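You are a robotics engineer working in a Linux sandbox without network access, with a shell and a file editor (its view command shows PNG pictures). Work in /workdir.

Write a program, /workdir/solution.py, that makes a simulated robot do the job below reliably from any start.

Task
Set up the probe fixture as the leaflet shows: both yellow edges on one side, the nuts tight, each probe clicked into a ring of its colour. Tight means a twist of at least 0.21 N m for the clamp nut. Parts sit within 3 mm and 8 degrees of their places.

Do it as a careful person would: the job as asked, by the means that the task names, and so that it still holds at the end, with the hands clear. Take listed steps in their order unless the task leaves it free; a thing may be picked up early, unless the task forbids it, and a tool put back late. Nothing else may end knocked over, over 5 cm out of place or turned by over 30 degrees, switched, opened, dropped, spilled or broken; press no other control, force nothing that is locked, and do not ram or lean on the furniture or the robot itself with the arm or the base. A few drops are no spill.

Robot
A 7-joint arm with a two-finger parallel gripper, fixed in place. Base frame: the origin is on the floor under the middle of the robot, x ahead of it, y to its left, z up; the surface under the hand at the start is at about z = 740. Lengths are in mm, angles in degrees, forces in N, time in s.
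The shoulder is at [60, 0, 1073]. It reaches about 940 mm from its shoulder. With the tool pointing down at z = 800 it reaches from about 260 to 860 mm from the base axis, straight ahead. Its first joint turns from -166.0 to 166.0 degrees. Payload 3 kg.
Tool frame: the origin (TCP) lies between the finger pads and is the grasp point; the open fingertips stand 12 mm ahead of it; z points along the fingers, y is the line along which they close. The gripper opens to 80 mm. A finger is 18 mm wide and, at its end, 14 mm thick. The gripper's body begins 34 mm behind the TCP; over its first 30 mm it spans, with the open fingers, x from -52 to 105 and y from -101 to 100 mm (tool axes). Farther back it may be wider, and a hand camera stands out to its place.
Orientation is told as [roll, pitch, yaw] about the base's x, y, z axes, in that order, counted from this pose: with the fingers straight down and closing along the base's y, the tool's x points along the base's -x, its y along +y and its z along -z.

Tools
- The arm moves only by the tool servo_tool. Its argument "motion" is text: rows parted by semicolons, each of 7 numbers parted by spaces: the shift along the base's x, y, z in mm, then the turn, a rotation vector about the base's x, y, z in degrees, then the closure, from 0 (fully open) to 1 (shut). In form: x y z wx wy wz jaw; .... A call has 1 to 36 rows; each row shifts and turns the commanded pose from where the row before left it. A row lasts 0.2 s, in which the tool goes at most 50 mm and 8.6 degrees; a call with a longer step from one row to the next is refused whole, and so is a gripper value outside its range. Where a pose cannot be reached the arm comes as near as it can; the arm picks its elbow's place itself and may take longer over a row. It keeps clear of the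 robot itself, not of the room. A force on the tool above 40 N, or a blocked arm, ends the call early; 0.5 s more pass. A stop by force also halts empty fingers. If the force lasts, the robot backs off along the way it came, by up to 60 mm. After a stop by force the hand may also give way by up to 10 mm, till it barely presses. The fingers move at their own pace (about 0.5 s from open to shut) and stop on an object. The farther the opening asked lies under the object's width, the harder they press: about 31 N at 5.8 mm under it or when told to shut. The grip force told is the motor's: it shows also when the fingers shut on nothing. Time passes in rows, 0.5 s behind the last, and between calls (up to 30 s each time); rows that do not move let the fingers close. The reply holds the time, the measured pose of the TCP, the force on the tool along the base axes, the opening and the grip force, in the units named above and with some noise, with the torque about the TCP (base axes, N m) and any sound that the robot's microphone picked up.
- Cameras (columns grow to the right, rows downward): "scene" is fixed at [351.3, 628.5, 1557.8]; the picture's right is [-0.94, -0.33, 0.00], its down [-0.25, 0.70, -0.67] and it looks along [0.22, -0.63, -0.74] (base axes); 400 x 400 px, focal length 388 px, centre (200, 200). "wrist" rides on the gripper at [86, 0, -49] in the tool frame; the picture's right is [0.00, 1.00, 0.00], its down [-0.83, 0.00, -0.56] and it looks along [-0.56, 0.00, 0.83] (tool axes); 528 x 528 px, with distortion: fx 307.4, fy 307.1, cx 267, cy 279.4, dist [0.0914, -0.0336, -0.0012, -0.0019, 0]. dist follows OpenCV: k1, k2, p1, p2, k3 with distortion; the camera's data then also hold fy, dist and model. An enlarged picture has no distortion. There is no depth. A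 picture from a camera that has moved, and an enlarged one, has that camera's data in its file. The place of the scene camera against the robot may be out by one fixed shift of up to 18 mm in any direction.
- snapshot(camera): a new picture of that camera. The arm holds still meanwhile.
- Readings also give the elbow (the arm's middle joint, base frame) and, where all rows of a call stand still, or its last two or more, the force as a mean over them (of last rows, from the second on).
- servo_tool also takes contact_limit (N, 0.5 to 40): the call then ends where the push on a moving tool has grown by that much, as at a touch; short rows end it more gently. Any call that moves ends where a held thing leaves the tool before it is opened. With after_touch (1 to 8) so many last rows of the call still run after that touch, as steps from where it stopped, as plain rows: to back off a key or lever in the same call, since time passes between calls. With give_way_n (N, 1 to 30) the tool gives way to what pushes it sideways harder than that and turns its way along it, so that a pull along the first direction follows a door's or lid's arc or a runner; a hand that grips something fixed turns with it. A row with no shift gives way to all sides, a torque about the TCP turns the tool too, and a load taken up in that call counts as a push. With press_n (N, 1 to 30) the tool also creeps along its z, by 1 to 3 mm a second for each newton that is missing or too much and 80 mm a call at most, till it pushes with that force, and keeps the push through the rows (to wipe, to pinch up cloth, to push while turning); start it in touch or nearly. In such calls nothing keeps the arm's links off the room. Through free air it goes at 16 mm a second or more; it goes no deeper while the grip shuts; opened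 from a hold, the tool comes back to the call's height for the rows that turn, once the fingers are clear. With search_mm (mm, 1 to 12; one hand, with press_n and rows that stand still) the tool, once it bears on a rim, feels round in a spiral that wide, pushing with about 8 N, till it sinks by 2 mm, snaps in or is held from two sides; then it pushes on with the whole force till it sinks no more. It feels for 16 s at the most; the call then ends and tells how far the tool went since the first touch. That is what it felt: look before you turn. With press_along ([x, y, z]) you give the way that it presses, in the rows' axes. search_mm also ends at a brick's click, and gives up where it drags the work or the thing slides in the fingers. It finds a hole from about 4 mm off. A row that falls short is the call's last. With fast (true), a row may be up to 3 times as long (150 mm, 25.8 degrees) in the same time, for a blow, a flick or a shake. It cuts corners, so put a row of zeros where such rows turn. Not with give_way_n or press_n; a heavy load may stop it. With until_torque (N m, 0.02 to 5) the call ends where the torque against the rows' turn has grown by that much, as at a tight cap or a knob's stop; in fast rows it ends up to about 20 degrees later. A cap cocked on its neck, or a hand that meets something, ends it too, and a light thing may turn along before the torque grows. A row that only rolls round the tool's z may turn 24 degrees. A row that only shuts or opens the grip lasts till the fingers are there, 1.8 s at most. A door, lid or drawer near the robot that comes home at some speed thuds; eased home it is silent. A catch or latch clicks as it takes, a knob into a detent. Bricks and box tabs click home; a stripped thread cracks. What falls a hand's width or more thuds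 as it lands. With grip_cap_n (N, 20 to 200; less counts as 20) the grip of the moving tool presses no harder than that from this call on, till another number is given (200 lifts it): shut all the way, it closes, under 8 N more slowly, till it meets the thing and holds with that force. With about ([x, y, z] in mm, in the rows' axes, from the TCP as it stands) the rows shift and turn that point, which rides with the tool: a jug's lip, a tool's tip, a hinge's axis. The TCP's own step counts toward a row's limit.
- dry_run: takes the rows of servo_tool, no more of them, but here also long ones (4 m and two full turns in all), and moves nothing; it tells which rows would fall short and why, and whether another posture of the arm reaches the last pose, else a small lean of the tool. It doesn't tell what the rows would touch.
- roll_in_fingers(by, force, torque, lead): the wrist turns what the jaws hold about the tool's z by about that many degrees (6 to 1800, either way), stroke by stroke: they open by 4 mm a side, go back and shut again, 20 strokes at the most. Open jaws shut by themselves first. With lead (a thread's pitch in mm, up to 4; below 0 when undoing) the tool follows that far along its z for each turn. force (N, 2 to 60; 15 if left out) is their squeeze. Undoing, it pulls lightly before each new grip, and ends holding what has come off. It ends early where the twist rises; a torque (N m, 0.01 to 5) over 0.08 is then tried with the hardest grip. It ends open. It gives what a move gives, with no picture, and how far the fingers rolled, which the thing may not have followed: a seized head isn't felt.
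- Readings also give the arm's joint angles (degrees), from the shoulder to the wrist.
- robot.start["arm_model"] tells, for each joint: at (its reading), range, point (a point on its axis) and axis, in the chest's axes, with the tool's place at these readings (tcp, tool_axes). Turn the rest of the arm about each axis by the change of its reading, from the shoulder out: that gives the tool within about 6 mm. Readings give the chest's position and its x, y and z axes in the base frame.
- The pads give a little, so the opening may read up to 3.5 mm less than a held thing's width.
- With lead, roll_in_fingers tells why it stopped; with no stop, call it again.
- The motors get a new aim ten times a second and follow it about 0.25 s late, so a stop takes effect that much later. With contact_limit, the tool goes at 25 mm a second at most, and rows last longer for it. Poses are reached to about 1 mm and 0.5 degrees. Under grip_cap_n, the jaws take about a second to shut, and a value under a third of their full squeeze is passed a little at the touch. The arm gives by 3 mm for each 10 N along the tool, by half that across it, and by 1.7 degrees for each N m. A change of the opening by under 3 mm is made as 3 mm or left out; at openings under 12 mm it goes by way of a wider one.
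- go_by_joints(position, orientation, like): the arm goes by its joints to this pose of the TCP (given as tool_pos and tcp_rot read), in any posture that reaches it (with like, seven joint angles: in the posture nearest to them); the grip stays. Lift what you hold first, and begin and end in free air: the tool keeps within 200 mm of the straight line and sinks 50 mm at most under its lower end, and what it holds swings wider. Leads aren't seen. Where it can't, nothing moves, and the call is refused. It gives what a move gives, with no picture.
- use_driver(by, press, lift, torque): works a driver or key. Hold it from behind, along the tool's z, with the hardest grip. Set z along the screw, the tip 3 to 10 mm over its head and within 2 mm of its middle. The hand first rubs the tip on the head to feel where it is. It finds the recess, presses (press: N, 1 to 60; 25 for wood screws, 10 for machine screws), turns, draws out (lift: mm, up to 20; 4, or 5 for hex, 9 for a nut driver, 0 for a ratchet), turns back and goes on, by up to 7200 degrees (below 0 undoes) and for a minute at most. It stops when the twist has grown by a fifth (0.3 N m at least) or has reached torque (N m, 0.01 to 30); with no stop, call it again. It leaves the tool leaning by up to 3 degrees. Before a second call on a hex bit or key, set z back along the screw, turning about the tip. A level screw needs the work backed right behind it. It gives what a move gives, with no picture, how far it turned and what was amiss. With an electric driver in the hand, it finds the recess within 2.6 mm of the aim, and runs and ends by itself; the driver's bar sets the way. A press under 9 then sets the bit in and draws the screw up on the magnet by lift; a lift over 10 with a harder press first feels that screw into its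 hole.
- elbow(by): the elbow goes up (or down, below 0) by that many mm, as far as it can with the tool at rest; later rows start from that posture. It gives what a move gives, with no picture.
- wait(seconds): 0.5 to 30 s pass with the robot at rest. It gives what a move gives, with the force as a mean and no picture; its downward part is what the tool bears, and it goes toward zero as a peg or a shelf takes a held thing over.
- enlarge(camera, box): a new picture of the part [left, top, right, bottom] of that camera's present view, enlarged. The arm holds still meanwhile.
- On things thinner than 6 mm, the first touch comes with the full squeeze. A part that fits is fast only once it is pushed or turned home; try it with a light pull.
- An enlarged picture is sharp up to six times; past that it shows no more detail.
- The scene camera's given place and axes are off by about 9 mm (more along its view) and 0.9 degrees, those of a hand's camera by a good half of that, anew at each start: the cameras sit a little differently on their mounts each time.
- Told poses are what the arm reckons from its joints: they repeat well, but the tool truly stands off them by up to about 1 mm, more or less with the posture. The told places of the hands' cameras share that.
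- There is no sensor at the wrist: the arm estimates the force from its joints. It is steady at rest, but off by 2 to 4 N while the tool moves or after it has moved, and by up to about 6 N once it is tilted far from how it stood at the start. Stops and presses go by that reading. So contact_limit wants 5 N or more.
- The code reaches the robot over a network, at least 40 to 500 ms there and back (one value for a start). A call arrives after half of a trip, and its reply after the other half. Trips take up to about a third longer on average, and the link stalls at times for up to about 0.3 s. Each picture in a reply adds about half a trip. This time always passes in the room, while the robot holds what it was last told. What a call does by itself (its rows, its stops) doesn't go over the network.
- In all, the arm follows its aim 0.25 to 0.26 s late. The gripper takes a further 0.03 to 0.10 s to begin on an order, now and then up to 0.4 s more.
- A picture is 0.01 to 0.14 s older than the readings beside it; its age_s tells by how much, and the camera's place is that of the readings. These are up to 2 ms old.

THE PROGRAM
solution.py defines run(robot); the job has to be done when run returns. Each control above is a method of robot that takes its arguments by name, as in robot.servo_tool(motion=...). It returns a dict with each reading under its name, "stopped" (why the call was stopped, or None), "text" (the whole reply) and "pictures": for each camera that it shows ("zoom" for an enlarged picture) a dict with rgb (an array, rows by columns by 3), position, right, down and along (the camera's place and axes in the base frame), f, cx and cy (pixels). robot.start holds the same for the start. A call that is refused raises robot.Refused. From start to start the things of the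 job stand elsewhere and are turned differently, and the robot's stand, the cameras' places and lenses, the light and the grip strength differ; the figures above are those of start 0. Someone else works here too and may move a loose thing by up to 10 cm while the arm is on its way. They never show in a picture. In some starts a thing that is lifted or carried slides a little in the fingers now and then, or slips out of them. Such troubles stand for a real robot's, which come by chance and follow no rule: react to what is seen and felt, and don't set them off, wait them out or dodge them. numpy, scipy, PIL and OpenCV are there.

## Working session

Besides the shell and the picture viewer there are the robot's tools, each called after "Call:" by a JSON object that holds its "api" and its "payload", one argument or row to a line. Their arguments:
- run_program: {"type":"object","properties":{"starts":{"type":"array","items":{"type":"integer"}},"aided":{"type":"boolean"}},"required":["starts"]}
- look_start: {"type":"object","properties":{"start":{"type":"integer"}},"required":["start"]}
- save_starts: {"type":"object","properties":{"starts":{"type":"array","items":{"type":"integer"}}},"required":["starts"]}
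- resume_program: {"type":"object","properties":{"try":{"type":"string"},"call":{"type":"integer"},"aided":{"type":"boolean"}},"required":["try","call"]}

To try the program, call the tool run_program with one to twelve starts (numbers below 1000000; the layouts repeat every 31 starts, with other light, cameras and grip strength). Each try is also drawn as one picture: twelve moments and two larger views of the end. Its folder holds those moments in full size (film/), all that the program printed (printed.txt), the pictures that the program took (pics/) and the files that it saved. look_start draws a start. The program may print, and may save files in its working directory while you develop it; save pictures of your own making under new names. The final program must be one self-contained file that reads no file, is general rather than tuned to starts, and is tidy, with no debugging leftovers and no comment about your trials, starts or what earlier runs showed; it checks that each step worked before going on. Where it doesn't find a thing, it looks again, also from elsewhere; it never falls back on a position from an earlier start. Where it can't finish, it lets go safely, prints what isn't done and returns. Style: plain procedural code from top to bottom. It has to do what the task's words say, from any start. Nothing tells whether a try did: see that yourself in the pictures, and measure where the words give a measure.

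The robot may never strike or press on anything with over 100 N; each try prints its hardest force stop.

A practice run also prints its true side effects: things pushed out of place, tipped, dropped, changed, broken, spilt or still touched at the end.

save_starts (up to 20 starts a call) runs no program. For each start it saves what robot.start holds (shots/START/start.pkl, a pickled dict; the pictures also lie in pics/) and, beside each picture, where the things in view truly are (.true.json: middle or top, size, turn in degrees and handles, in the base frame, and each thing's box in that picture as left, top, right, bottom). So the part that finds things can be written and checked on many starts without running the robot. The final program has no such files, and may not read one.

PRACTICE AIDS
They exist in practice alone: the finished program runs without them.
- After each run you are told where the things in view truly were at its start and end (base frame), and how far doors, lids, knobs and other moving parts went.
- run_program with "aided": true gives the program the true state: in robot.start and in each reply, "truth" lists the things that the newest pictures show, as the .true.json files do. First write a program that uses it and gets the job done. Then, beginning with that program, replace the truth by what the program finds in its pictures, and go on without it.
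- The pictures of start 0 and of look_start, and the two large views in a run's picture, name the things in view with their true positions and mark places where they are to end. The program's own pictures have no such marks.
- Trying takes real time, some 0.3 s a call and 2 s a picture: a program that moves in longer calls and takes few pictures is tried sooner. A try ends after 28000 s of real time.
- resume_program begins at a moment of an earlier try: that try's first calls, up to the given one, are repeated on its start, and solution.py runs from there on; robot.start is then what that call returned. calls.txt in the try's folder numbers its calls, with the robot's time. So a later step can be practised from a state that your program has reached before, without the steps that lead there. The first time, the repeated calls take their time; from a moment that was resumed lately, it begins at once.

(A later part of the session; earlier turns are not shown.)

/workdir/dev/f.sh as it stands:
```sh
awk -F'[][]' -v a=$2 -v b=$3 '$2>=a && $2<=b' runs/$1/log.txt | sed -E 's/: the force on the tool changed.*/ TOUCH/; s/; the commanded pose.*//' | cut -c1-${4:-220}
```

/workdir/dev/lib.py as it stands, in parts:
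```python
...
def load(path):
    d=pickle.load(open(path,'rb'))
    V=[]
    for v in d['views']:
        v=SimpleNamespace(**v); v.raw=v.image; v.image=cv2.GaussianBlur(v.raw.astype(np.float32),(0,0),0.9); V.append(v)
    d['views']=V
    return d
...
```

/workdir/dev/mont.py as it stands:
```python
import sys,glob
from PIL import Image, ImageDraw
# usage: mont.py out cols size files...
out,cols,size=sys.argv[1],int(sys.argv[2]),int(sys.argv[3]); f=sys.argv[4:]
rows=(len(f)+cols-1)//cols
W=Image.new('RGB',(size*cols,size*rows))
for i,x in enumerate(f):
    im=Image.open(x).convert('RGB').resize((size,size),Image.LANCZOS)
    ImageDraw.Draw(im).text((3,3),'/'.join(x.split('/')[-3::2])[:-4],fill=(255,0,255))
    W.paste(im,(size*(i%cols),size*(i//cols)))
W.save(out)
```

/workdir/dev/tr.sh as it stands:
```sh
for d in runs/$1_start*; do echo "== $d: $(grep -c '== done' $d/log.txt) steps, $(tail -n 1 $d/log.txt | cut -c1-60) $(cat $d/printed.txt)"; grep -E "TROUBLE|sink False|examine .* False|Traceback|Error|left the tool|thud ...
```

```bash
cd /workdir && cat dev/lib.py; bash dev/f.sh 025_start1 120 185 200; bash dev/f.sh 025_start3 283 300 200; python dev/mont.py /tmp/m.png 3 520 runs/025_start1/o126_insert.jpg runs/025_start1/o173_insert.jpg runs/025_start1/o252_insert.jpg runs/025_start1/o530_insert.jpg runs/025_start3/o286_insert.jpg runs/025_start3/o760_insert.jpg
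```

```text
import pickle,json,time,glob,sys,os
from scipy.optimize import least_squares
src=''.join(open(m).read() for m in sorted(glob.glob('/workdir/src/*.py')))
exec(src)
from PIL import Image
np.set_printoptions(suppress=True,precision=2,linewidth=160)
def init():
    S.shoulder=np.array([60,0,1073.]); S.table=740.; S.signatures={}; S.mount_error=np.eye(4); S.reading_offset=np.zeros(6); S.shunned=[]
init()
def load(path):
    d=pickle.load(open(path,'rb'))
    V=[]
    for v in d['views']:
        v=SimpleNamespace(**v); v.raw=v.image; v.image=cv2.GaussianBlur(v.raw.astype(np.float32),(0,0),0.9); V.append(v)
    d['views']=V
    return d
def draw(view,items,scale=2,step=2.0,img=None):
    im=cv2.resize(view.raw,None,fx=scale,fy=scale,interpolation=cv2.INTER_CUBIC) if img is None else img
    eye=camera(view)[:3,3]
    for it in items:
        kind,pose=it[:2]; col=it[2] if len(it)>2 else (255,0,255)
        p,_=visible_edges(MODELS[kind],carry(inverse(pose),eye),step)
        for q in (project(view,carry(pose,p))+0.5)*scale-0.5:
            if 0<=q[0]<im.shape[1] and 0<=q[1]<im.shape[0]: im[int(round(q[1])):int(round(q[1]))+1,int(round(q[0])):int(round(q[0]))+1]=col
    return im
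def montage(ims,cols,out,size=None):
    if size: ims=[cv2.resize(i,(size,size),interpolation=cv2.INTER_AREA) for i in ims]
    while len(ims)%cols: ims.append(np.zeros_like(ims[0]))
    Image.fromarray(np.vstack([np.hstack(ims[i:i+cols]) for i in range(0,len(ims),cols)])).save(out)
def restore(path):
    init(); vars(S).update(pickle.load(open(path,'rb')))
def loc(T): Q=inverse(S.base.pose)@T; return f'{Q[:3,3].round(1)} z{Q[:3,2].round(2)} yaw{bearing(Q[:3,0]):.0f}'
def show(p): return (round(p.cost,2),p.hand is not None and (p.width,round(p.spare,1),loc(p.hand),loc(p.goal@inverse(p.source)@p.hand)))
def why(pose,width,scene):
    so=finger_solids(width,PLAY)
    return np.array([*posture(pose)[:2],gap(so,pose,scene,9),headroom(carry(pose,corners(so))),gap(HAND_BODY,pose,scene,14),headroom(carry(pose,corners(HAND_BODY[:-1])))]).round(1)

def vw(run,n):
    v=SimpleNamespace(**pickle.load(open(f'/workdir/runs/{run}/v{n:04d}.pkl','rb'))); v.raw=cv2.imdecode(v.image,1); v.image=cv2.GaussianBlur(v.raw.astype(np.float32),(0,0),0.9); return v
[120]  settle [-0.03 -0.03  0.25] [ 0.14 -0.28  0.07]
[121]    servo_tool {'contact_limit': 8} z 755.4 F [0.0, 1.2, 3.2] w 30.2 
[123]  picked w 16.2 F [1.7, 2.1, -0.8] 28.3
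[126]  fit measure_grip tube 1.0 d [0.04 0.11 0.13] w [-0.2 -0.1  0. ]
[126]  guide base [0. 0. 0.] 0.0
[127]  settle [ 0.1   0.09 -0.51] [-0.12  0.3   0.02]
[128]    servo_tool {'contact_limit': 8} z 914.1 F [-1.5, 0.3, 3.8] w 16.2 stopped in row 6 TOUCH
[129]    servo_tool {'contact_limit': 8} z 914.1 F [-1.6, -0.2, 3.8] w 16.2 stopped in row 3 TOUCH
[129]  sink False left 94.2 off [ 0.3  -0.01]
[133]  fit measure_grip tube 1.0 d [-0.07  0.13  0.05] w [-0.3 -0.3  0.1]
[133]  guide base [0. 0. 0.] 0.0
[134]  settle [ 0.29  0.13 -0.39] [-0.08  0.1   0.2 ]
[135]    servo_tool {'contact_limit': 8} z 914.0 F [-1.8, 0.1, 3.0] w 16.2 stopped in row 6 TOUCH
[136]    servo_tool {'contact_limit': 8} z 914.2 F [-1.5, 0.7, 2.0] w 16.2 stopped in row 3 TOUCH
[136]  sink False left 94.1 off [-0.41 -0.37]
[137]  settle [ 0.19  0.33 -0.49] [0.21 0.39 0.1 ]
[138]    servo_tool {'contact_limit': 8} z 914.0 F [-2.1, 1.0, 2.5] w 16.2 stopped in row 6 TOUCH
[139]    servo_tool {'contact_limit': 8} z 914.0 F [-1.6, 0.7, 2.5] w 16.2 stopped in row 3 TOUCH
[139]  sink False left 93.9 off [ 0.59 -0.17]
[142]  settle [-0.36 -0.17  0.31] [ 0.04 -0.29  0.15]
[143]    servo_tool {'contact_limit': 8} z 914.1 F [-1.8, 0.4, 1.9] w 16.2 stopped in row 7 TOUCH
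[144]    servo_tool {'contact_limit': 8} z 914.1 F [-1.9, 1.2, 1.5] w 16.2 stopped in row 3 TOUCH
[144]  sink False left 94.0 off [0.34 0.43]
[145]  settle [ 0.04 -0.27 -0.29] [-0.2   0.08  0.07]
[146]    servo_tool {'contact_limit': 8} z 914.0 F [-2.5, 1.2, 2.1] w 16.2 stopped in row 6 TOUCH
[147]    servo_tool {'contact_limit': 8} z 914.0 F [-3.0, 0.9, 1.9] w 16.2 stopped in row 3 TOUCH
[147]  sink False left 93.9 off [0.14 0.03]
[148]  settle [ 0.09 -0.17 -0.59] [ 0.3  -0.12  0.17]
[149]    servo_tool {'contact_limit': 8} z 910.6 F [-1.8, 0.8, 2.5] w 16.2 
[150]    servo_tool {'contact_limit': 8} z 820.3 F [-2.3, 1.0, 4.9] w 16.2 
[150]  sink True left 0.2 off [-0.31  0.13]
[150]  inserted, left 0.21
[156]  fit follow_fixture base 0.71 d [-2.65 -0.98  0.02] w [ 0.   0.  -0.2]
[156]  fit confirm tube 0.73 d [-0.12  0.2   1.27] w [-0.   0.3  0. ]
[156]  fit confirm tube 0.73 d [-0.12  0.01 -2.3 ] w [0.1 0.3 0. ]
[156]  fit confirm tube 0.49 d [-0.09 -0.05 -1.61] w [-1.3  0.3  0. ]
[156]  fit confirm tube 0.51 d [-0.08  0.12  0.21] w [-0.2  0.3  0. ]
[156]  confirmed tube [-86.   0.  84.] z[ 0. -0. -1.] yaw45.8 cpu 61 real 423 t 265.8
[156] == done tube
[162]  board [-2.4  1.9  0. ] 0.67
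[162] examine tube None True 0.66 [-422.1   71.2    9. ] z[0.   0.01 1.  ] yaw85.0
[162] pick tube cost 1.23 w 18 spare 9 hand [-422.    71.6   76.3] z[-0.   -0.01 -1.  ] yaw-104.2 ->  [86.   0.  81.2] z[-0.  0. -1.] yaw-164.2
[165]  fit pick tube 0.94 d [-0.82  0.06 -0.05] w [-0.1 -0.1  0. ]
[167]  settle [ 0.12 -0.29  0.08] [-0.17 -0.13 -0.06]
[168]    servo_tool {'contact_limit': 8} z 815.4 F [-1.1, 1.1, 1.4] w 30.2 
[170]  picked w 16.6 F [-0.4, 0.5, -0.4] 27.7
[173]  fit measure_grip tube 0.98 d [-1.32  0.15  0.51] w [-0.3 -1.  -0. ]
[173]  guide base [-0.39  0.16 -0.08] 0.35
[175]  settle [-0.05 -0.2  -0.27] [-0.18  0.06 -0.3 ]
[176]    servo_tool {'contact_limit': 8} z 915.0 F [-1.2, 0.0, 1.6] w 16.2 stopped in row 6 TOUCH
[177]    servo_tool {'contact_limit': 8} z 915.0 F [-1.5, -0.1, 1.6] w 16.2 stopped in row 4 TOUCH
[177]  sink False left 94.8 off [-0.05 -0.3 ]
[181]  fit measure_grip tube 0.99 d [-0.35  0.04  0.17] w [0.1 0.1 0. ]
[181]  guide base [ 0.1  -0.    0.01] 0.27
[185]  settle [-0.38  0.03  0.79] [ 0.1  -0.04  0.  ]
[283]  picked w 26.9 F [-0.1, -0.9, -1.3] 28.9
[286]  fit measure_grip nut 0.98 d [ 0.51 -0.06  0.23] w [-0.1 -0.1 -0. ]
[286]  guide plate [-0.39 -0.13  0.24] 0.91
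[290]  settle [-0.42 -0.32  0.05] [-0.21 -0.28 -0.03]
[291]    servo_tool {'contact_limit': 8} z 865.7 F [-2.2, -0.2, 6.3] w 26.9 
[292]    servo_tool {'contact_limit': 8} z 865.5 F [1.1, 1.4, 10.7] w 26.7 
[292]  sink False left 6.0 off [1.38 0.28]
[296]  fit measure_grip nut 0.99 d [-0.03 -0.05 -0.25] w [-0.1 -3.1 -0. ]
[296]  guide plate [-0.46  0.06  0.28] 0.94
[300]  settle [-0.34 -0.6  -0.22] [-0.13 -0.27  0.05]
```

View /tmp/m.png

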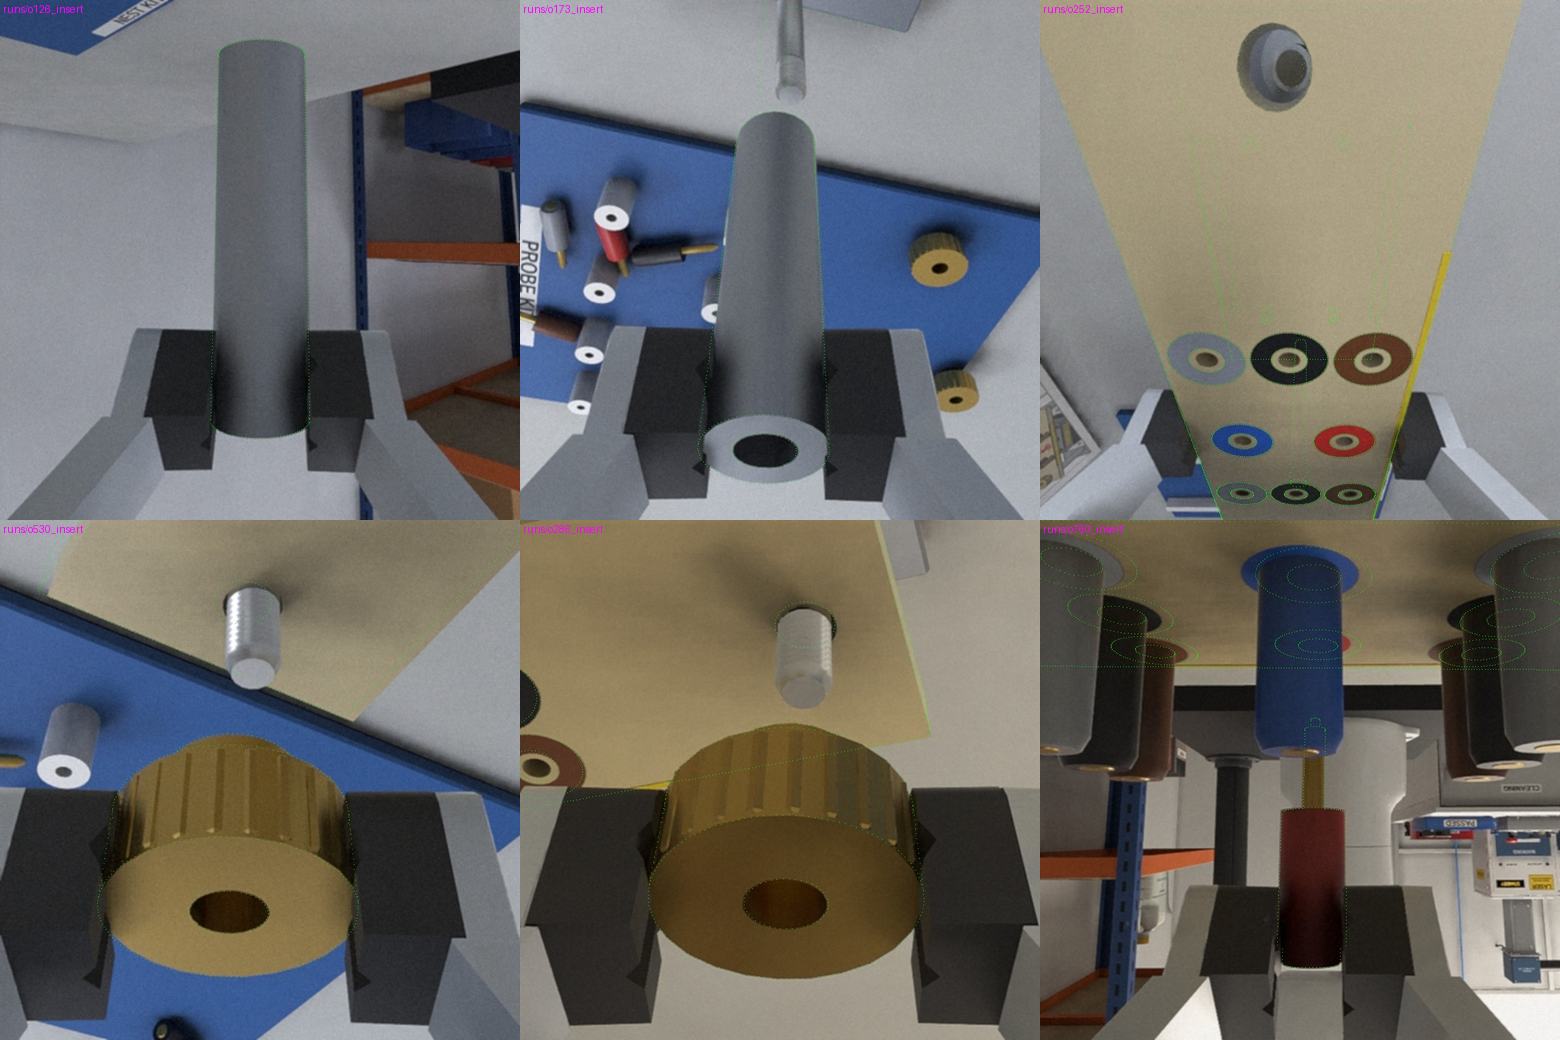

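Call:
{"api": "run_program", "payload": {
  "starts": [0,12,22,23,2,5],
  "aided": true
}}

```text
start 0: the program ran to its end; ended at 1777 s after 930 calls; force stops 0; side effects: none; picture: runs/026_start0/film.png
truly, at the start (base frame, mm): nest jaw middle [602.0, 363.0, 758.0], turned -69.0 degrees; spacer tube middle [794.0, 156.0, 775.0], turned 150.0 degrees; nest jaw middle [476.0, 248.0, 750.0], turned 28.0 degrees; spacer tube middle [512.0, 393.0, 775.0], turned 112.0 degrees; master unit middle [631.0, 218.0, 777.0], turned 1.0 degrees; probe plate middle [767.0, 297.0, 765.0], turned -87.0 degrees; clamp nut middle [731.0, -201.0, 753.0], turned 25.0 degrees; clamp nut middle [671.0, -239.0, 756.0], turned 159.0 degrees; brown probe middle [598.0, -314.0, 754.0], turned -33.0 degrees; black probe middle [563.0, -189.0, 746.0], turned -43.0 degrees; grey probe middle [543.0, -389.0, 754.0], turned 94.0 degrees; brown probe middle [560.0, -355.0, 754.0], turned -14.0 degrees; black probe middle [783.0, -394.0, 754.0], turned 52.0 degrees; grey probe middle [606.0, -414.0, 754.0], turned -1.0 degrees; red probe middle [665.0, -317.0, 754.0], turned -43.0 degrees; blue probe middle [565.0, -290.0, 754.0], turned 84.0 degrees
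truly, at the end (base frame, mm): nest jaw middle [620.0, 23.0, 764.0], turned 90.0 degrees; spacer tube middle [619.0, -111.0, 789.0], turned 9.0 degrees; nest jaw middle [620.0, -72.0, 764.0], turned -90.0 degrees; spacer tube middle [619.0, 61.0, 789.0], turned 157.0 degrees; master unit middle [621.0, -24.0, 783.0], turned -90.0 degrees; probe plate middle [620.0, -25.0, 829.0], turned -90.0 degrees; clamp nut middle [620.0, -111.0, 842.0], turned 29.0 degrees; clamp nut middle [620.0, 61.0, 842.0], turned 166.0 degrees; brown probe middle [602.0, 8.0, 837.0], turned 135.0 degrees; black probe middle [620.0, 8.0, 837.0], turned -149.0 degrees; grey probe middle [637.0, -58.0, 837.0], turned -45.0 degrees; brown probe middle [601.0, -58.0, 837.0], turned -45.0 degrees; black probe middle [619.0, -58.0, 837.0], turned -164.0 degrees; grey probe middle [638.0, 8.0, 837.0], turned -45.0 degrees; red probe middle [605.0, -25.0, 837.0], turned -14.0 degrees; blue probe middle [634.0, -25.0, 837.0], turned -15.0 degrees

start 12: the program ran to its end; ended at 1556 s after 722 calls; force stops 0; side effects: none; picture: runs/026_start12/film.png
truly, at the start (base frame, mm): nest jaw middle [57.0, 733.0, 757.0], turned -39.0 degrees; spacer tube middle [163.0, 840.0, 783.0], turned 138.0 degrees; nest jaw middle [163.0, 729.0, 758.0], turned -39.0 degrees; spacer tube middle [207.0, 836.0, 783.0], turned 32.0 degrees; master unit middle [247.0, 699.0, 777.0], turned 46.0 degrees; probe plate middle [286.0, 851.0, 765.0], turned -42.0 degrees; clamp nut middle [799.0, 284.0, 749.0], turned 142.0 degrees; clamp nut middle [659.0, 528.0, 753.0], turned -136.0 degrees; brown probe middle [662.0, 342.0, 754.0], turned -7.0 degrees; black probe middle [390.0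, 272.0, 746.0], turned 159.0 degrees; grey probe middle [695.0, 272.0, 754.0], turned 108.0 degrees; brown probe middle [648.0, 218.0, 754.0], turned 145.0 degrees; black probe middle [633.0, 400.0, 754.0], turned 75.0 degrees; grey probe middle [619.0, 303.0, 754.0], turned 129.0 degrees; red probe middle [681.0, 248.0, 754.0], turned 36.0 degrees; blue probe middle [629.0, 234.0, 754.0], turned 86.0 degrees
truly, at the end (base frame, mm): nest jaw middle [385.0, 560.0, 764.0], turned 136.0 degrees; spacer tube middle [480.0, 467.0, 789.0], turned 139.0 degrees; nest jaw middle [453.0, 494.0, 764.0], turned -44.0 degrees; spacer tube middle [357.0, 587.0, 789.0], turned -132.0 degrees; master unit middle [419.0, 527.0, 783.0], turned 136.0 degrees; probe plate middle [419.0, 527.0, 829.0], turned -44.0 degrees; clamp nut middle [357.0, 587.0, 842.0], turned -137.0 degrees; clamp nut middle [659.0, 528.0, 753.0], turned -136.0 degrees; brown probe middle [662.0, 342.0, 754.0], turned -7.0 degrees; black probe middle [390.0, 272.0, 746.0], turned 159.0 degrees; brown probe middle [648.0, 218.0, 754.0], turned 145.0 degrees; black probe middle [633.0, 400.0, 754.0], turned 75.0 degrees; grey probe middle [619.0, 303.0, 754.0], turned 129.0 degrees; red probe middle [681.0, 248.0, 754.0], turned 36.0 degrees; blue probe middle [629.0, 234.0, 754.0], turned 86.0 degrees; nest kit board middle [223.0, 780.0, 752.0], turned -42.0 degrees
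Not done: nuts, grey probe, black probe, brown probe, grey probe, black probe, brown probe, blue probe, red probe; no nut is to be seen.

start 22: the program ran to its end; ended at 2096 s after 1024 calls; force stops 0; side effects: none; picture: runs/026_start22/film.png
truly, at the start (base frame, mm): nest jaw middle [111.0, 774.0, 758.0], turned -41.0 degrees; spacer tube middle [269.0, 793.0, 783.0], turned -124.0 degrees; nest jaw middle [137.0, 687.0, 758.0], turned 4.0 degrees; spacer tube middle [251.0, 737.0, 783.0], turned 36.0 degrees; master unit middle [301.0, 703.0, 777.0], turned 49.0 degrees; probe plate middle [311.0, 837.0, 765.0], turned -51.0 degrees; clamp nut middle [753.0, 462.0, 749.0], turned -32.0 degrees; clamp nut middle [786.0, 315.0, 756.0], turned -166.0 degrees; brown probe middle [633.0, 212.0, 754.0], turned 50.0 degrees; black probe middle [470.0, 338.0, 746.0], turned 128.0 degrees; grey probe middle [704.0, 234.0, 754.0], turned 91.0 degrees; brown probe middle [648.0, 230.0, 754.0], turned 106.0 degrees; black probe middle [721.0, 437.0, 754.0], turned 62.0 degrees; grey probe middle [622.0, 299.0, 754.0], turned 96.0 degrees; red probe middle [701.0, 290.0, 754.0], turned 13.0 degrees; blue probe middle [561.0, 281.0, 754.0], turned 32.0 degrees
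truly, at the end (base frame, mm): nest jaw middle [452.0, 494.0, 764.0], turned -45.0 degrees; spacer tube middle [358.0, 588.0, 789.0], turned 160.0 degrees; nest jaw middle [385.0, 561.0, 764.0], turned 135.0 degrees; spacer tube middle [479.0, 467.0, 789.0], turned -24.0 degrees; master unit middle [419.0, 527.0, 783.0], turned -45.0 degrees; probe plate middle [418.0, 528.0, 829.0], turned -45.0 degrees; clamp nut middle [480.0, 467.0, 842.0], turned 28.0 degrees; clamp nut middle [357.0, 588.0, 842.0], turned 136.0 degrees; brown probe middle [382.0, 538.0, 837.0], turned -105.0 degrees; black probe middle [395.0, 551.0, 837.0], turned 166.0 degrees; grey probe middle [408.0, 564.0, 837.0], turned 1.0 degrees; brown probe middle [429.0, 492.0, 837.0], turned -120.0 degrees; black probe middle [442.0, 505.0, 837.0], turned -104.0 degrees; grey probe middle [454.0, 517.0, 837.0], turned -16.0 degrees; red probe middle [408.0, 518.0, 837.0], turned -104.0 degrees; blue probe middle [428.0, 538.0, 837.0], turned 15.0 degrees

start 23: the program ran to its end; ended at 1450 s after 706 calls; force stops 0; side effects: none; picture: runs/026_start23/film.png
truly, at the start (base frame, mm): nest jaw middle [490.0, 319.0, 755.0], turned 167.0 degrees; spacer tube middle [620.0, 382.0, 783.0], turned -19.0 degrees; nest jaw middle [570.0, 340.0, 758.0], turned -95.0 degrees; spacer tube middle [688.0, 335.0, 783.0], turned -24.0 degrees; master unit middle [637.0, 236.0, 777.0], turned -52.0 degrees; probe plate middle [740.0, 306.0, 765.0], turned -98.0 degrees; clamp nut middle [775.0, -254.0, 756.0], turned 74.0 degrees; clamp nut middle [784.0, -382.0, 756.0], turned 88.0 degrees; brown probe middle [629.0, -437.0, 754.0], turned 32.0 degrees; black probe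 middle [597.0, -209.0, 749.0], turned 158.0 degrees; grey probe middle [547.0, -335.0, 754.0], turned 93.0 degrees; brown probe middle [553.0, -288.0, 754.0], turned 0.0 degrees; black probe middle [709.0, -193.0, 746.0], turned 83.0 degrees; grey probe middle [557.0, -438.0, 754.0], turned -107.0 degrees; red probe middle [660.0, -299.0, 754.0], turned -28.0 degrees; blue probe middle [662.0, -402.0, 754.0], turned 25.0 degrees
truly, at the end (base frame, mm): nest jaw middle [620.0, -73.0, 764.0], turned -90.0 degrees; spacer tube middle [619.0, -111.0, 789.0], turned -154.0 degrees; nest jaw middle [620.0, 23.0, 764.0], turned 90.0 degrees; spacer tube middle [620.0, 61.0, 789.0], turned -145.0 degrees; master unit middle [620.0, -25.0, 783.0], turned -90.0 degrees; probe plate middle [620.0, -25.0, 829.0], turned -90.0 degrees; clamp nut middle [619.0, -111.0, 842.0], turned -98.0 degrees; clamp nut middle [620.0, 61.0, 842.0], turned -167.0 degrees; brown probe middle [602.0, -58.0, 837.0], turned -168.0 degrees; black probe middle [620.0, -58.0, 837.0], turned 140.0 degrees; grey probe middle [638.0, -58.0, 837.0], turned -44.0 degrees; brown probe middle [602.0, 8.0, 837.0], turned -149.0 degrees; black probe middle [620.0, 8.0, 837.0], turned -32.0 degrees; grey probe middle [638.0, 8.0, 837.0], turned -120.0 degrees; red probe middle [606.0, -25.0, 837.0], turned 5.0 degrees; blue probe middle [634.0, -25.0, 837.0], turned 15.0 degrees

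start 2: the program ran to its end; ended at 1282 s after 660 calls; force stops 0; side effects: none; picture: runs/026_start2/film.png
truly, at the start (base frame, mm): nest jaw middle [531.0, 438.0, 758.0], turned 120.0 degrees; spacer tube middle [810.0, 369.0, 775.0], turned -169.0 degrees; nest jaw middle [481.0, 350.0, 750.0], turned 135.0 degrees; spacer tube middle [694.0, 429.0, 783.0], turned -24.0 degrees; master unit middle [620.0, 344.0, 777.0], turned 171.0 degrees; probe plate middle [755.0, 385.0, 765.0], turned -90.0 degrees; clamp nut middle [762.0, -211.0, 756.0], turned 23.0 degrees; clamp nut middle [776.0, -333.0, 756.0], turned -178.0 degrees; brown probe middle [545.0, -209.0, 754.0], turned -23.0 degrees; black probe middle [580.0, -126.0, 754.0], turned -67.0 degrees; grey probe middle [660.0, -274.0, 754.0], turned -55.0 degrees; brown probe middle [594.0, -271.0, 754.0], turned 39.0 degrees; black probe middle [754.0, -277.0, 754.0], turned 64.0 degrees; grey probe middle [602.0, -226.0, 754.0], turned 77.0 degrees; red probe middle [553.0, -246.0, 754.0], turned -20.0 degrees; blue probe middle [544.0, -325.0, 754.0], turned -47.0 degrees
truly, at the end (base frame, mm): nest jaw middle [618.0, 123.0, 764.0], turned 90.0 degrees; spacer tube middle [619.0, -10.0, 789.0], turned -33.0 degrees; nest jaw middle [619.0, 29.0, 764.0], turned -89.0 degrees; spacer tube middle [618.0, 161.0, 789.0], turned 141.0 degrees; master unit middle [619.0, 76.0, 783.0], turned 90.0 degrees; probe plate middle [618.0, 76.0, 829.0], turned -89.0 degrees; clamp nut middle [619.0, -10.0, 842.0], turned 118.0 degrees; clamp nut middle [618.0, 162.0, 842.0], turned 103.0 degrees; brown probe middle [601.0, 43.0, 837.0], turned -148.0 degrees; black probe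 middle [619.0, 43.0, 837.0], turned -120.0 degrees; grey probe middle [636.0, 109.0, 837.0], turned 16.0 degrees; brown probe middle [600.0, 109.0, 837.0], turned -149.0 degrees; black probe middle [618.0, 109.0, 837.0], turned -120.0 degrees; grey probe middle [637.0, 43.0, 837.0], turned -29.0 degrees; red probe middle [605.0, 76.0, 837.0], turned -15.0 degrees; blue probe middle [633.0, 76.0, 837.0], turned -15.0 degrees

start 5: the program ran to its end; ended at 1318 s after 701 calls; force stops 8, the hardest at 72 N; side effects: none; picture: runs/026_start5/film.png
truly, at the start (base frame, mm): nest jaw middle [476.0, 244.0, 750.0], turned -14.0 degrees; spacer tube middle [698.0, 324.0, 783.0], turned 111.0 degrees; nest jaw middle [596.0, 256.0, 758.0], turned 11.0 degrees; spacer tube middle [779.0, 105.0, 775.0], turned 74.0 degrees; master unit middle [617.0, 146.0, 777.0], turned 144.0 degrees; probe plate middle [755.0, 235.0, 765.0], turned -90.0 degrees; clamp nut middle [686.0, -268.0, 756.0], turned 26.0 degrees; clamp nut middle [764.0, -447.0, 756.0], turned 34.0 degrees; brown probe middle [580.0, -370.0, 754.0], turned 83.0 degrees; black probe middle [440.0, -242.0, 746.0], turned -62.0 degrees; grey probe middle [558.0, -423.0, 754.0], turned 15.0 degrees; brown probe middle [605.0, -445.0, 754.0], turned -28.0 degrees; black probe middle [791.0, -250.0, 746.0], turned -76.0 degrees; grey probe middle [661.0, -483.0, 754.0], turned 87.0 degrees; red probe middle [658.0, -360.0, 754.0], turned -40.0 degrees; blue probe middle [666.0, -422.0, 754.0], turned 88.0 degrees
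truly, at the end (base frame, mm): nest jaw middle [621.0, -122.0, 764.0], turned -89.0 degrees; nest jaw middle [620.0, -27.0, 764.0], turned 90.0 degrees; spacer tube middle [621.0, -161.0, 789.0], turned 38.0 degrees; master unit middle [621.0, -74.0, 783.0], turned 90.0 degrees; probe plate middle [621.0, -75.0, 829.0], turned -89.0 degrees; clamp nut middle [621.0, -161.0, 842.0], turned -56.0 degrees; clamp nut middle [619.0, 11.0, 842.0], turned 164.0 degrees; brown probe middle [602.0, -42.0, 837.0], turned -165.0 degrees; black probe middle [620.0, -42.0, 837.0], turned -105.0 degrees; grey probe middle [639.0, -108.0, 837.0], turned -59.0 degrees; brown probe middle [603.0, -108.0, 837.0], turned -165.0 degrees; black probe middle [621.0, -108.0, 837.0], turned -165.0 degrees; grey probe middle [638.0, -42.0, 837.0], turned 0.0 degrees; red probe middle [658.0, -360.0, 754.0], turned -40.0 degrees; blue probe middle [370.0, -148.0, 746.0], turned 87.0 degrees; fixture base middle [620.0, -75.0, 794.0], turned -90.0 degrees
Not done: blue probe, red probe; the arm did not get to its pose.
```

```bash
cd /workdir; bash dev/tr.sh 026 | cut -c1-150 | awk '/^==/{n=0} n++<45'
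```

```text
== runs/026_start0: 17 steps, [930] memory 570 
[49]    servo_tool {} z 796.1 F [0.3, -0.8, 1.1] w 22.8 stopped in row 3: the held thing left the tool
[49] TROUBLE in pick the fingers did not keep the jaw
[101] TROUBLE in pick the jaw is no longer where it was
[111] examine jaw None False 0.85 [-276.4 -137.5    0.1]
[213]    servo_tool {} z 836.2 F [-1.5, -0.1, -0.1] w 0.0 stopped in row 3: the held thing left the tool
[213] TROUBLE in pick the fingers did not keep the tube
[245]    servo_tool {} z 940.1 F [0.8, -0.4, 0.7] w 0.0 heard: thud | stopped in row 12: the held thing left the tool
[245] TROUBLE in travel the arm did not get to its pose
[274]    servo_tool {} z 835.3 F [0.3, 1.4, -0.3] w 0.0 stopped in row 3: the held thing left the tool
[274] TROUBLE in pick the fingers did not keep the tube
[285] TROUBLE in travel the arm did not get to its pose
[588]    servo_tool {} z 860.0 F [0.3, -0.8, 0.6] w 0.0 heard: thud | stopped in row 16: the held thing left the tool
[588] TROUBLE in travel the arm did not get to its pose
[772]    servo_tool {} z 840.6 F [0.1, -0.1, 0.0] w 0.0 stopped in row 25: the held thing left the tool
[772] TROUBLE in travel the arm did not get to its pose
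== runs/026_start12: 8 steps, [722] memory 561 Not done: nuts, grey probe, black probe, brown probe, grey probe, black probe, brown probe, blue probe,
[42] TROUBLE in fetch the hand cannot get at the jaw
[83] examine tube None False 0.73 [-357.8  -95.8   14. ]
[89] examine tube None False 0.73 [-340.4  -95.    14.9]
[251] TROUBLE in pick the plate is no longer where it was
[262] examine plate None False 0.81 [  -0.6 -194.9    0.3]
[361] TROUBLE in fetch the hand cannot get at the nut
[443] TROUBLE in locate no nut is to be seen
[453] TROUBLE in fetch the hand cannot get at the nut
[536] TROUBLE in locate no nut is to be seen
[546] TROUBLE in fetch the hand cannot get at the nut
[628] TROUBLE in locate no nut is to be seen
[638] TROUBLE in fetch the hand cannot get at the nut
[721] TROUBLE in locate no nut is to be seen
== runs/026_start2: 17 steps, [660] memory 579 
[240] TROUBLE in pick the nut is no longer where it was
[250] examine nut None False 0.78 [290.4 137.9   7.6]
== runs/026_start22: 17 steps, [1024] memory 560 
[185] TROUBLE in travel the arm did not get to its pose
[263]  sink False left 6.5 off [0.43 0.07]
[468] TROUBLE in fetch the hand cannot get at the probe
[721]  sink False left 9.6 off [-0.11 -0.21]
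[729]  sink False left 9.1 off [-0.15 -0.25]
[734]  sink False left 9.1 off [0.25 0.15]
[740]  sink False left 9.1 off [-0.1  -0.05]
[746]  sink False left 8.9 off [ 0.   -0.25]
[752]  sink False left 9.1 off [0.25 0.05]
[758]  sink False left 9.1 off [ 0.2  -0.25]
[761]  sink False left 8.8 off [0.   0.15]
[771]  sink False left 9.3 off [ 0.1  -0.49]
[774]  sink False left 9.3 off [0.1  0.11]
[780]  sink False left 9.2 off [-0.35 -0.03]
[783]  sink False left 9.1 off [ 0.15 -0.03]
[789]  sink False left 9.2 off [ 0.   -0.19]
[793]  sink False left 9.5 off [ 0.05 -0.15]
[799]  sink False left 9.5 off [ 0.15 -0.15]
[800] TROUBLE in insert the probe does not go in
[844]  sink False left 9.1 off [ 0.17 -0.54]
[852]  sink False left 9.4 off [ 0.47 -0.51]
[855]  sink False left 9.5 off [-0.23 -0.31]
[861]  sink False left 9.6 off [0.12 0.29]
[867]  sink False left 9.6 off [ 0.42 -0.21]
[871]  sink False left 9.5 off [-0.13 -0.41]
[877]  sink False left 9.5 off [ 0.12 -0.41]
[880]  sink False left 9.4 off [0.12 0.09]
[887]  sink False left 9.4 off [0.24 0.18]
[892]  sink False left 9.5 off [0.14 0.28]
[897]  sink False left 9.5 off [ 0.29 -0.25]
[901]  sink False left 9.3 off [-0.11 -0.25]
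[904]  sink False left 9.4 off [0.04 0.18]
[907]  sink False left 9.4 off [-0.01  0.12]
[911]  sink False left 9.2 off [ 0.89 -0.28]
[912] TROUBLE in insert the probe does not go in
== runs/026_start23: 17 steps, [706] memory 560 
[528] TROUBLE in pick the probe is no longer where it was
[538] examine probe brown False 0.77 [430.6  22.3  14.2]
[666]  sink False left 8.9 off [0.49 0.16]
[675]  sink False left 9.0 off [-0.18  0.11]
[679]  sink False left 8.8 off [0.12 0.41]
[684]  sink False left 8.8 off [ 0.87 -0.19]
== runs/026_start5: 15 steps, [701] memory 571 Not done: blue probe, red probe; the arm did not get to its pose.
[222] TROUBLE in pick the nut is no longer where it was
[232] examine nut None False 0.93 [371.7 142.8   8.3]
[673] TROUBLE in travel the arm did not get to its pose
[676] TROUBLE in travel the arm did not get to its pose
[679] TROUBLE in travel the arm did not get to its pose
[682] TROUBLE in travel the arm did not get to its pose
[685] TROUBLE in travel the arm did not get to its pose
[688] TROUBLE in travel the arm did not get to its pose
[691] TROUBLE in travel the arm did not get to its pose
[694] TROUBLE in travel the arm did not get to its pose
[697] TROUBLE in travel the arm did not get to its pose
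```

```bash
cd /workdir && bash dev/f.sh 026_start5 640 701 260
```

```text
[641]  board [-0.2  0.1  0. ] 0.98
[641] examine probe blue True 0.79 [348.2  68.5  14.8] z[-0.04 -1.   -0.03] yaw-104.3
[641] pick probe cost 4.09 w 12 spare 3.7 hand [347.   36.   22.9] z[ 0.01  0.16 -0.99] yaw-92.1 ->  [  82.8 -136.6   14.8] z[-0.11  0.07 -0.99] yaw-30.1
[644]  fit pick probe 0.95 d [-0.71  0.31 -0.03] w [0.  0.1 0.1]
[646]  settle [ 0.38  0.03 -0.35] [-0.05  0.2   0.04]
[647]    servo_tool {'contact_limit': 8} z 761.7 F [0.5, -2.5, 1.5] w 17.7 
[649]  picked w 10.8 F [1.0, -2.0, 0.7] 26.5
[652]  fit measure_grip probe 0.98 d [ 0.02 -0.   -0.22] w [0.  1.7 0. ]
[653]    servo_tool {'contact_limit': 8} z 754.4 F [0.2, -2.2, 0.8] w 10.8 
[661] examine probe blue True 0.82 [  55.5 -119.7    5.9] z[ 0.86 -0.5   0.  ] yaw60.4
[661] pick probe cost 3.5 w 12 spare 9 hand [  88.6 -138.9   16.5] z[-0.61  0.35 -0.71] yaw149.9 ->  [  0.   24.5 113.3] z[-0.   -0.71 -0.71] yaw89.9
[664]  fit pick probe 0.93 d [-0.33 -0.09  0.  ] w [-0.  0. -0.]
[667]  settle [-0.21  0.99 -0.69] [-0.11 -0.06 -0.06]
[668]    servo_tool {'contact_limit': 8} z 756.4 F [0.6, -2.0, 3.3] w 24.8 
[670]  picked w 10.8 F [1.2, -2.5, 2.6] 27.0
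[673] TROUBLE in travel the arm did not get to its pose hand [ -2.5  23.9 148. ] z[-0.01 -0.71 -0.71] yaw89.4 [-30.5, 58.5, 40.6, 67.1, -29.0, 111.2, -169.4]
[676]    servo_tool {} z 884.3 F [-1.5, -1.5, 3.3] w 10.8 stops so far: 1, the hardest at 42 N | stopped in row 11: the force on the tool passed its limit at 42 N (the readings are from after the stop)
[676] TROUBLE in travel the arm did not get to its pose hand [  81.  -126.1  145.1] z[-0.   -0.7  -0.71] yaw89.3 [-55.9, 36.6, 45.5, 108.8, -29.0, 93.4, -174.1]
[679]    servo_tool {} z 877.7 F [4.2, -2.3, 2.4] w 10.8 stops so far: 2, the hardest at 72 N | stopped in row 7: the force on the tool passed its limit at 72 N (the readings are from after the stop)
[679] TROUBLE in travel the arm did not get to its pose hand [  81.6 -127.3  138.5] z[ 0.   -0.64 -0.77] yaw89.1 [-58.3, 33.8, 46.3, 113.3, -29.1, 86.8, -174.3]
[682]    servo_tool {} z 874.6 F [-0.3, -2.4, 0.8] w 10.8 stops so far: 3, the hardest at 72 N | stopped in row 7: the force on the tool passed its limit at 40 N (the readings are from after the stop)
[682] TROUBLE in travel the arm did not get to its pose hand [  80.2 -126.   135.4] z[-0.   -0.64 -0.77] yaw88.9 [-57.6, 34.0, 45.7, 113.2, -28.8, 86.4, -174.1]
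[685]    servo_tool {} z 875.0 F [-1.0, -2.1, 1.1] w 10.8 stops so far: 4, the hardest at 72 N | stopped in row 7: the force on the tool passed its limit at 40 N (the readings are from after the stop)
[685] TROUBLE in travel the arm did not get to its pose hand [  80.5 -125.   135.8] z[-0.   -0.64 -0.77] yaw88.7 [-57.1, 33.9, 45.1, 113.0, -28.5, 86.3, -174.2]
[688]    servo_tool {} z 873.7 F [-0.5, -2.1, 1.8] w 10.8 stops so far: 5, the hardest at 72 N | stopped in row 7: the force on the tool passed its limit at 43 N (the readings are from after the stop)
[688] TROUBLE in travel the arm did not get to its pose hand [  80.  -125.5  134.5] z[-0.01 -0.64 -0.77] yaw88.9 [-56.7, 33.8, 44.6, 113.0, -28.1, 86.1, -174.6]
[691]    servo_tool {} z 873.8 F [-1.7, -2.6, 2.9] w 10.8 stops so far: 6, the hardest at 72 N | stopped in row 5: the force on the tool passed its limit at 50 N (the readings are from after the stop)
[691] TROUBLE in travel the arm did not get to its pose hand [  80.4 -126.3  134.6] z[-0.01 -0.63 -0.78] yaw88.8 [-56.8, 33.2, 44.5, 113.7, -27.9, 85.1, -174.7]
[694]    servo_tool {} z 873.2 F [1.2, -1.2, 1.6] w 10.8 stops so far: 7, the hardest at 72 N | stopped in row 5: the force on the tool passed its limit at 52 N (the readings are from after the stop)
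[694] TROUBLE in travel the arm did not get to its pose hand [  81.2 -125.8  134. ] z[-0.01 -0.63 -0.78] yaw88.8 [-56.7, 33.1, 44.1, 113.6, -27.7, 84.7, -175.0]
[697]    servo_tool {} z 872.4 F [0.6, -1.6, 0.3] w 10.8 stops so far: 8, the hardest at 72 N | stopped in row 5: the force on the tool passed its limit at 48 N (the readings are from after the stop)
[697] TROUBLE in travel the arm did not get to its pose hand [  80.9 -125.3  133.2] z[-0.01 -0.63 -0.78] yaw88.8 [-56.5, 32.9, 43.9, 113.9, -27.5, 84.4, -175.1]
[698]    servo_tool {'contact_limit': 8} z 870.8 F [1.7, -0.1, -0.3] w 10.8 stops so far: 8, the hardest at 72 N | stopped in row 2 TOUCH
[701] END
[701] memory 571
```

View /workdir/runs/026_start5/film.png

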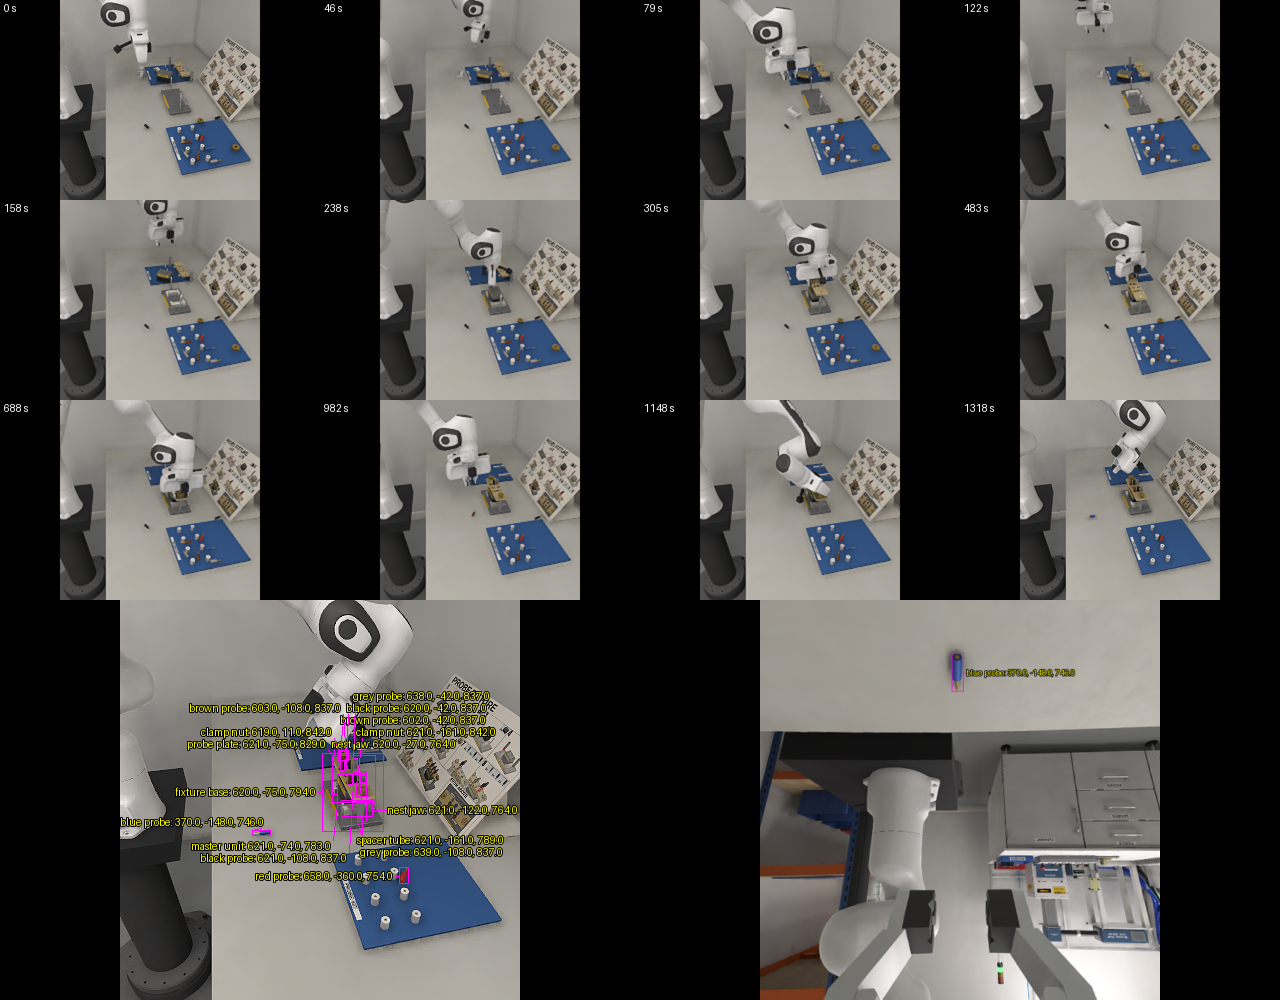

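```bash
cd /workdir && sed -n 670,680p runs/026_start5/calls.txt | cut -c1-400; python - <<'E'
import pickle,glob
d=pickle.load(open(glob.glob('shots/*/start.pkl')[0],'rb'))
print(d['arm_model'])
E
bash dev/f.sh 026_start22 178 190 260; bash dev/f.sh 026_start0 274 290 260
```

```text
670 1275.4 s servo_tool
671 1275.7 s dry_run
672 1283.5 s servo_tool
673 1287.8 s servo_tool
674 1289.2 s servo_tool
675 1289.3 s dry_run
676 1292.0 s servo_tool
677 1293.2 s servo_tool
678 1293.2 s dry_run
679 1295.1 s servo_tool
680 1296.8 s servo_tool
{'at': [12.97, -18.09, -47.29, 145.72, -17.69, 48.2, -20.61], 'range': [[-164.0, 164.0], [-99.0, 99.0], [-164.0, 164.0], [6.0, 174.0], [-164.0, 164.0], [-33.0, 179.0], [-209.0, 119.0]], 'point': [[60.0, 0.0, 0.0], [60.0, 0.0, 0.0], [-35.6, -22.0, 300.4], [29.8, -69.2, 317.8], [337.4, -212.8, 120.2], [337.4, -212.8, 120.2], [419.6, -244.0, 13.1]], 'axis': [[0.0, 0.0, 1.0], [-0.2244, 0.9745, 0.0], [-0.3025, -0.0697, 0.9506], [0.5285, 0.8177, 0.2281], [0.6967, -0.2642, -0.6669], [0.3561, 0.9344, 0.0018], [0.0002, 0.0019, -1.0]], 'slides': [False, False, False, False, False, False, False], 'tcp': [419.7, -243.8, -86.9], 'tool_axes': [[-1.0, 0.0043, -0.0002], [0.0043, 1.0, 0.0019], [0.0002, 0.0019, -1.0]]}
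[183]  board [-0.2  0.2  0. ] 0.67
[183] examine plate None True 0.81 [-298.5  140.8   20.3] z[ 0.   -0.01  1.  ] yaw-5.5
[183] pick plate cost 7.39 w 56 spare 7.1 hand [-207.3  131.9   29.7] z[-0.5   0.05 -0.86] yaw174.7 ->  [  88.4 -171.    15.8] z[-0.48 -0.13 -0.87] yaw-164.8
[185] TROUBLE in travel the arm did not get to its pose hand [-210.5  131.6   70.1] z[-0.51  0.05 -0.86] yaw174.6 [57.2, 69.6, 13.1, 52.2, 21.1, 48.7, 98.5]
[189]  fit follow_fixture base 0.93 d [-0.11 -0.14 -0.25] w [ 0.  0. -0.]
[274]    servo_tool {} z 835.3 F [0.3, 1.4, -0.3] w 0.0 stopped in row 3: the held thing left the tool
[274] TROUBLE in pick the fingers did not keep the tube hand [-84.2 109.6  96.3] z[ 0.   -0.01 -1.  ] yaw59.8 [-24.6, 45.6, 34.6, 96.4, -32.8, 48.9, -125.7]
[280] survey [-84. 109.   0.] 160 tube nut:75 nut:72 grey:75 brown:72 brown:69 grey:69 black:68 black:67 plate:67 red:58 blue:46 tube:78 tube:73 tube:73 tube:85 tube:68
[285] TROUBLE in travel the arm did not get to its pose hand [-71.2 112.  218. ] z[-0.13 -0.01 -0.99] yaw-175.5 [0.9, 28.7, 1.7, 95.4, 8.3, 56.8, 83.1]
[289]  fit follow_fixture base 0.96 d [ 0.36  0.06 -0.02] w [ 0.  0. -0.]
```

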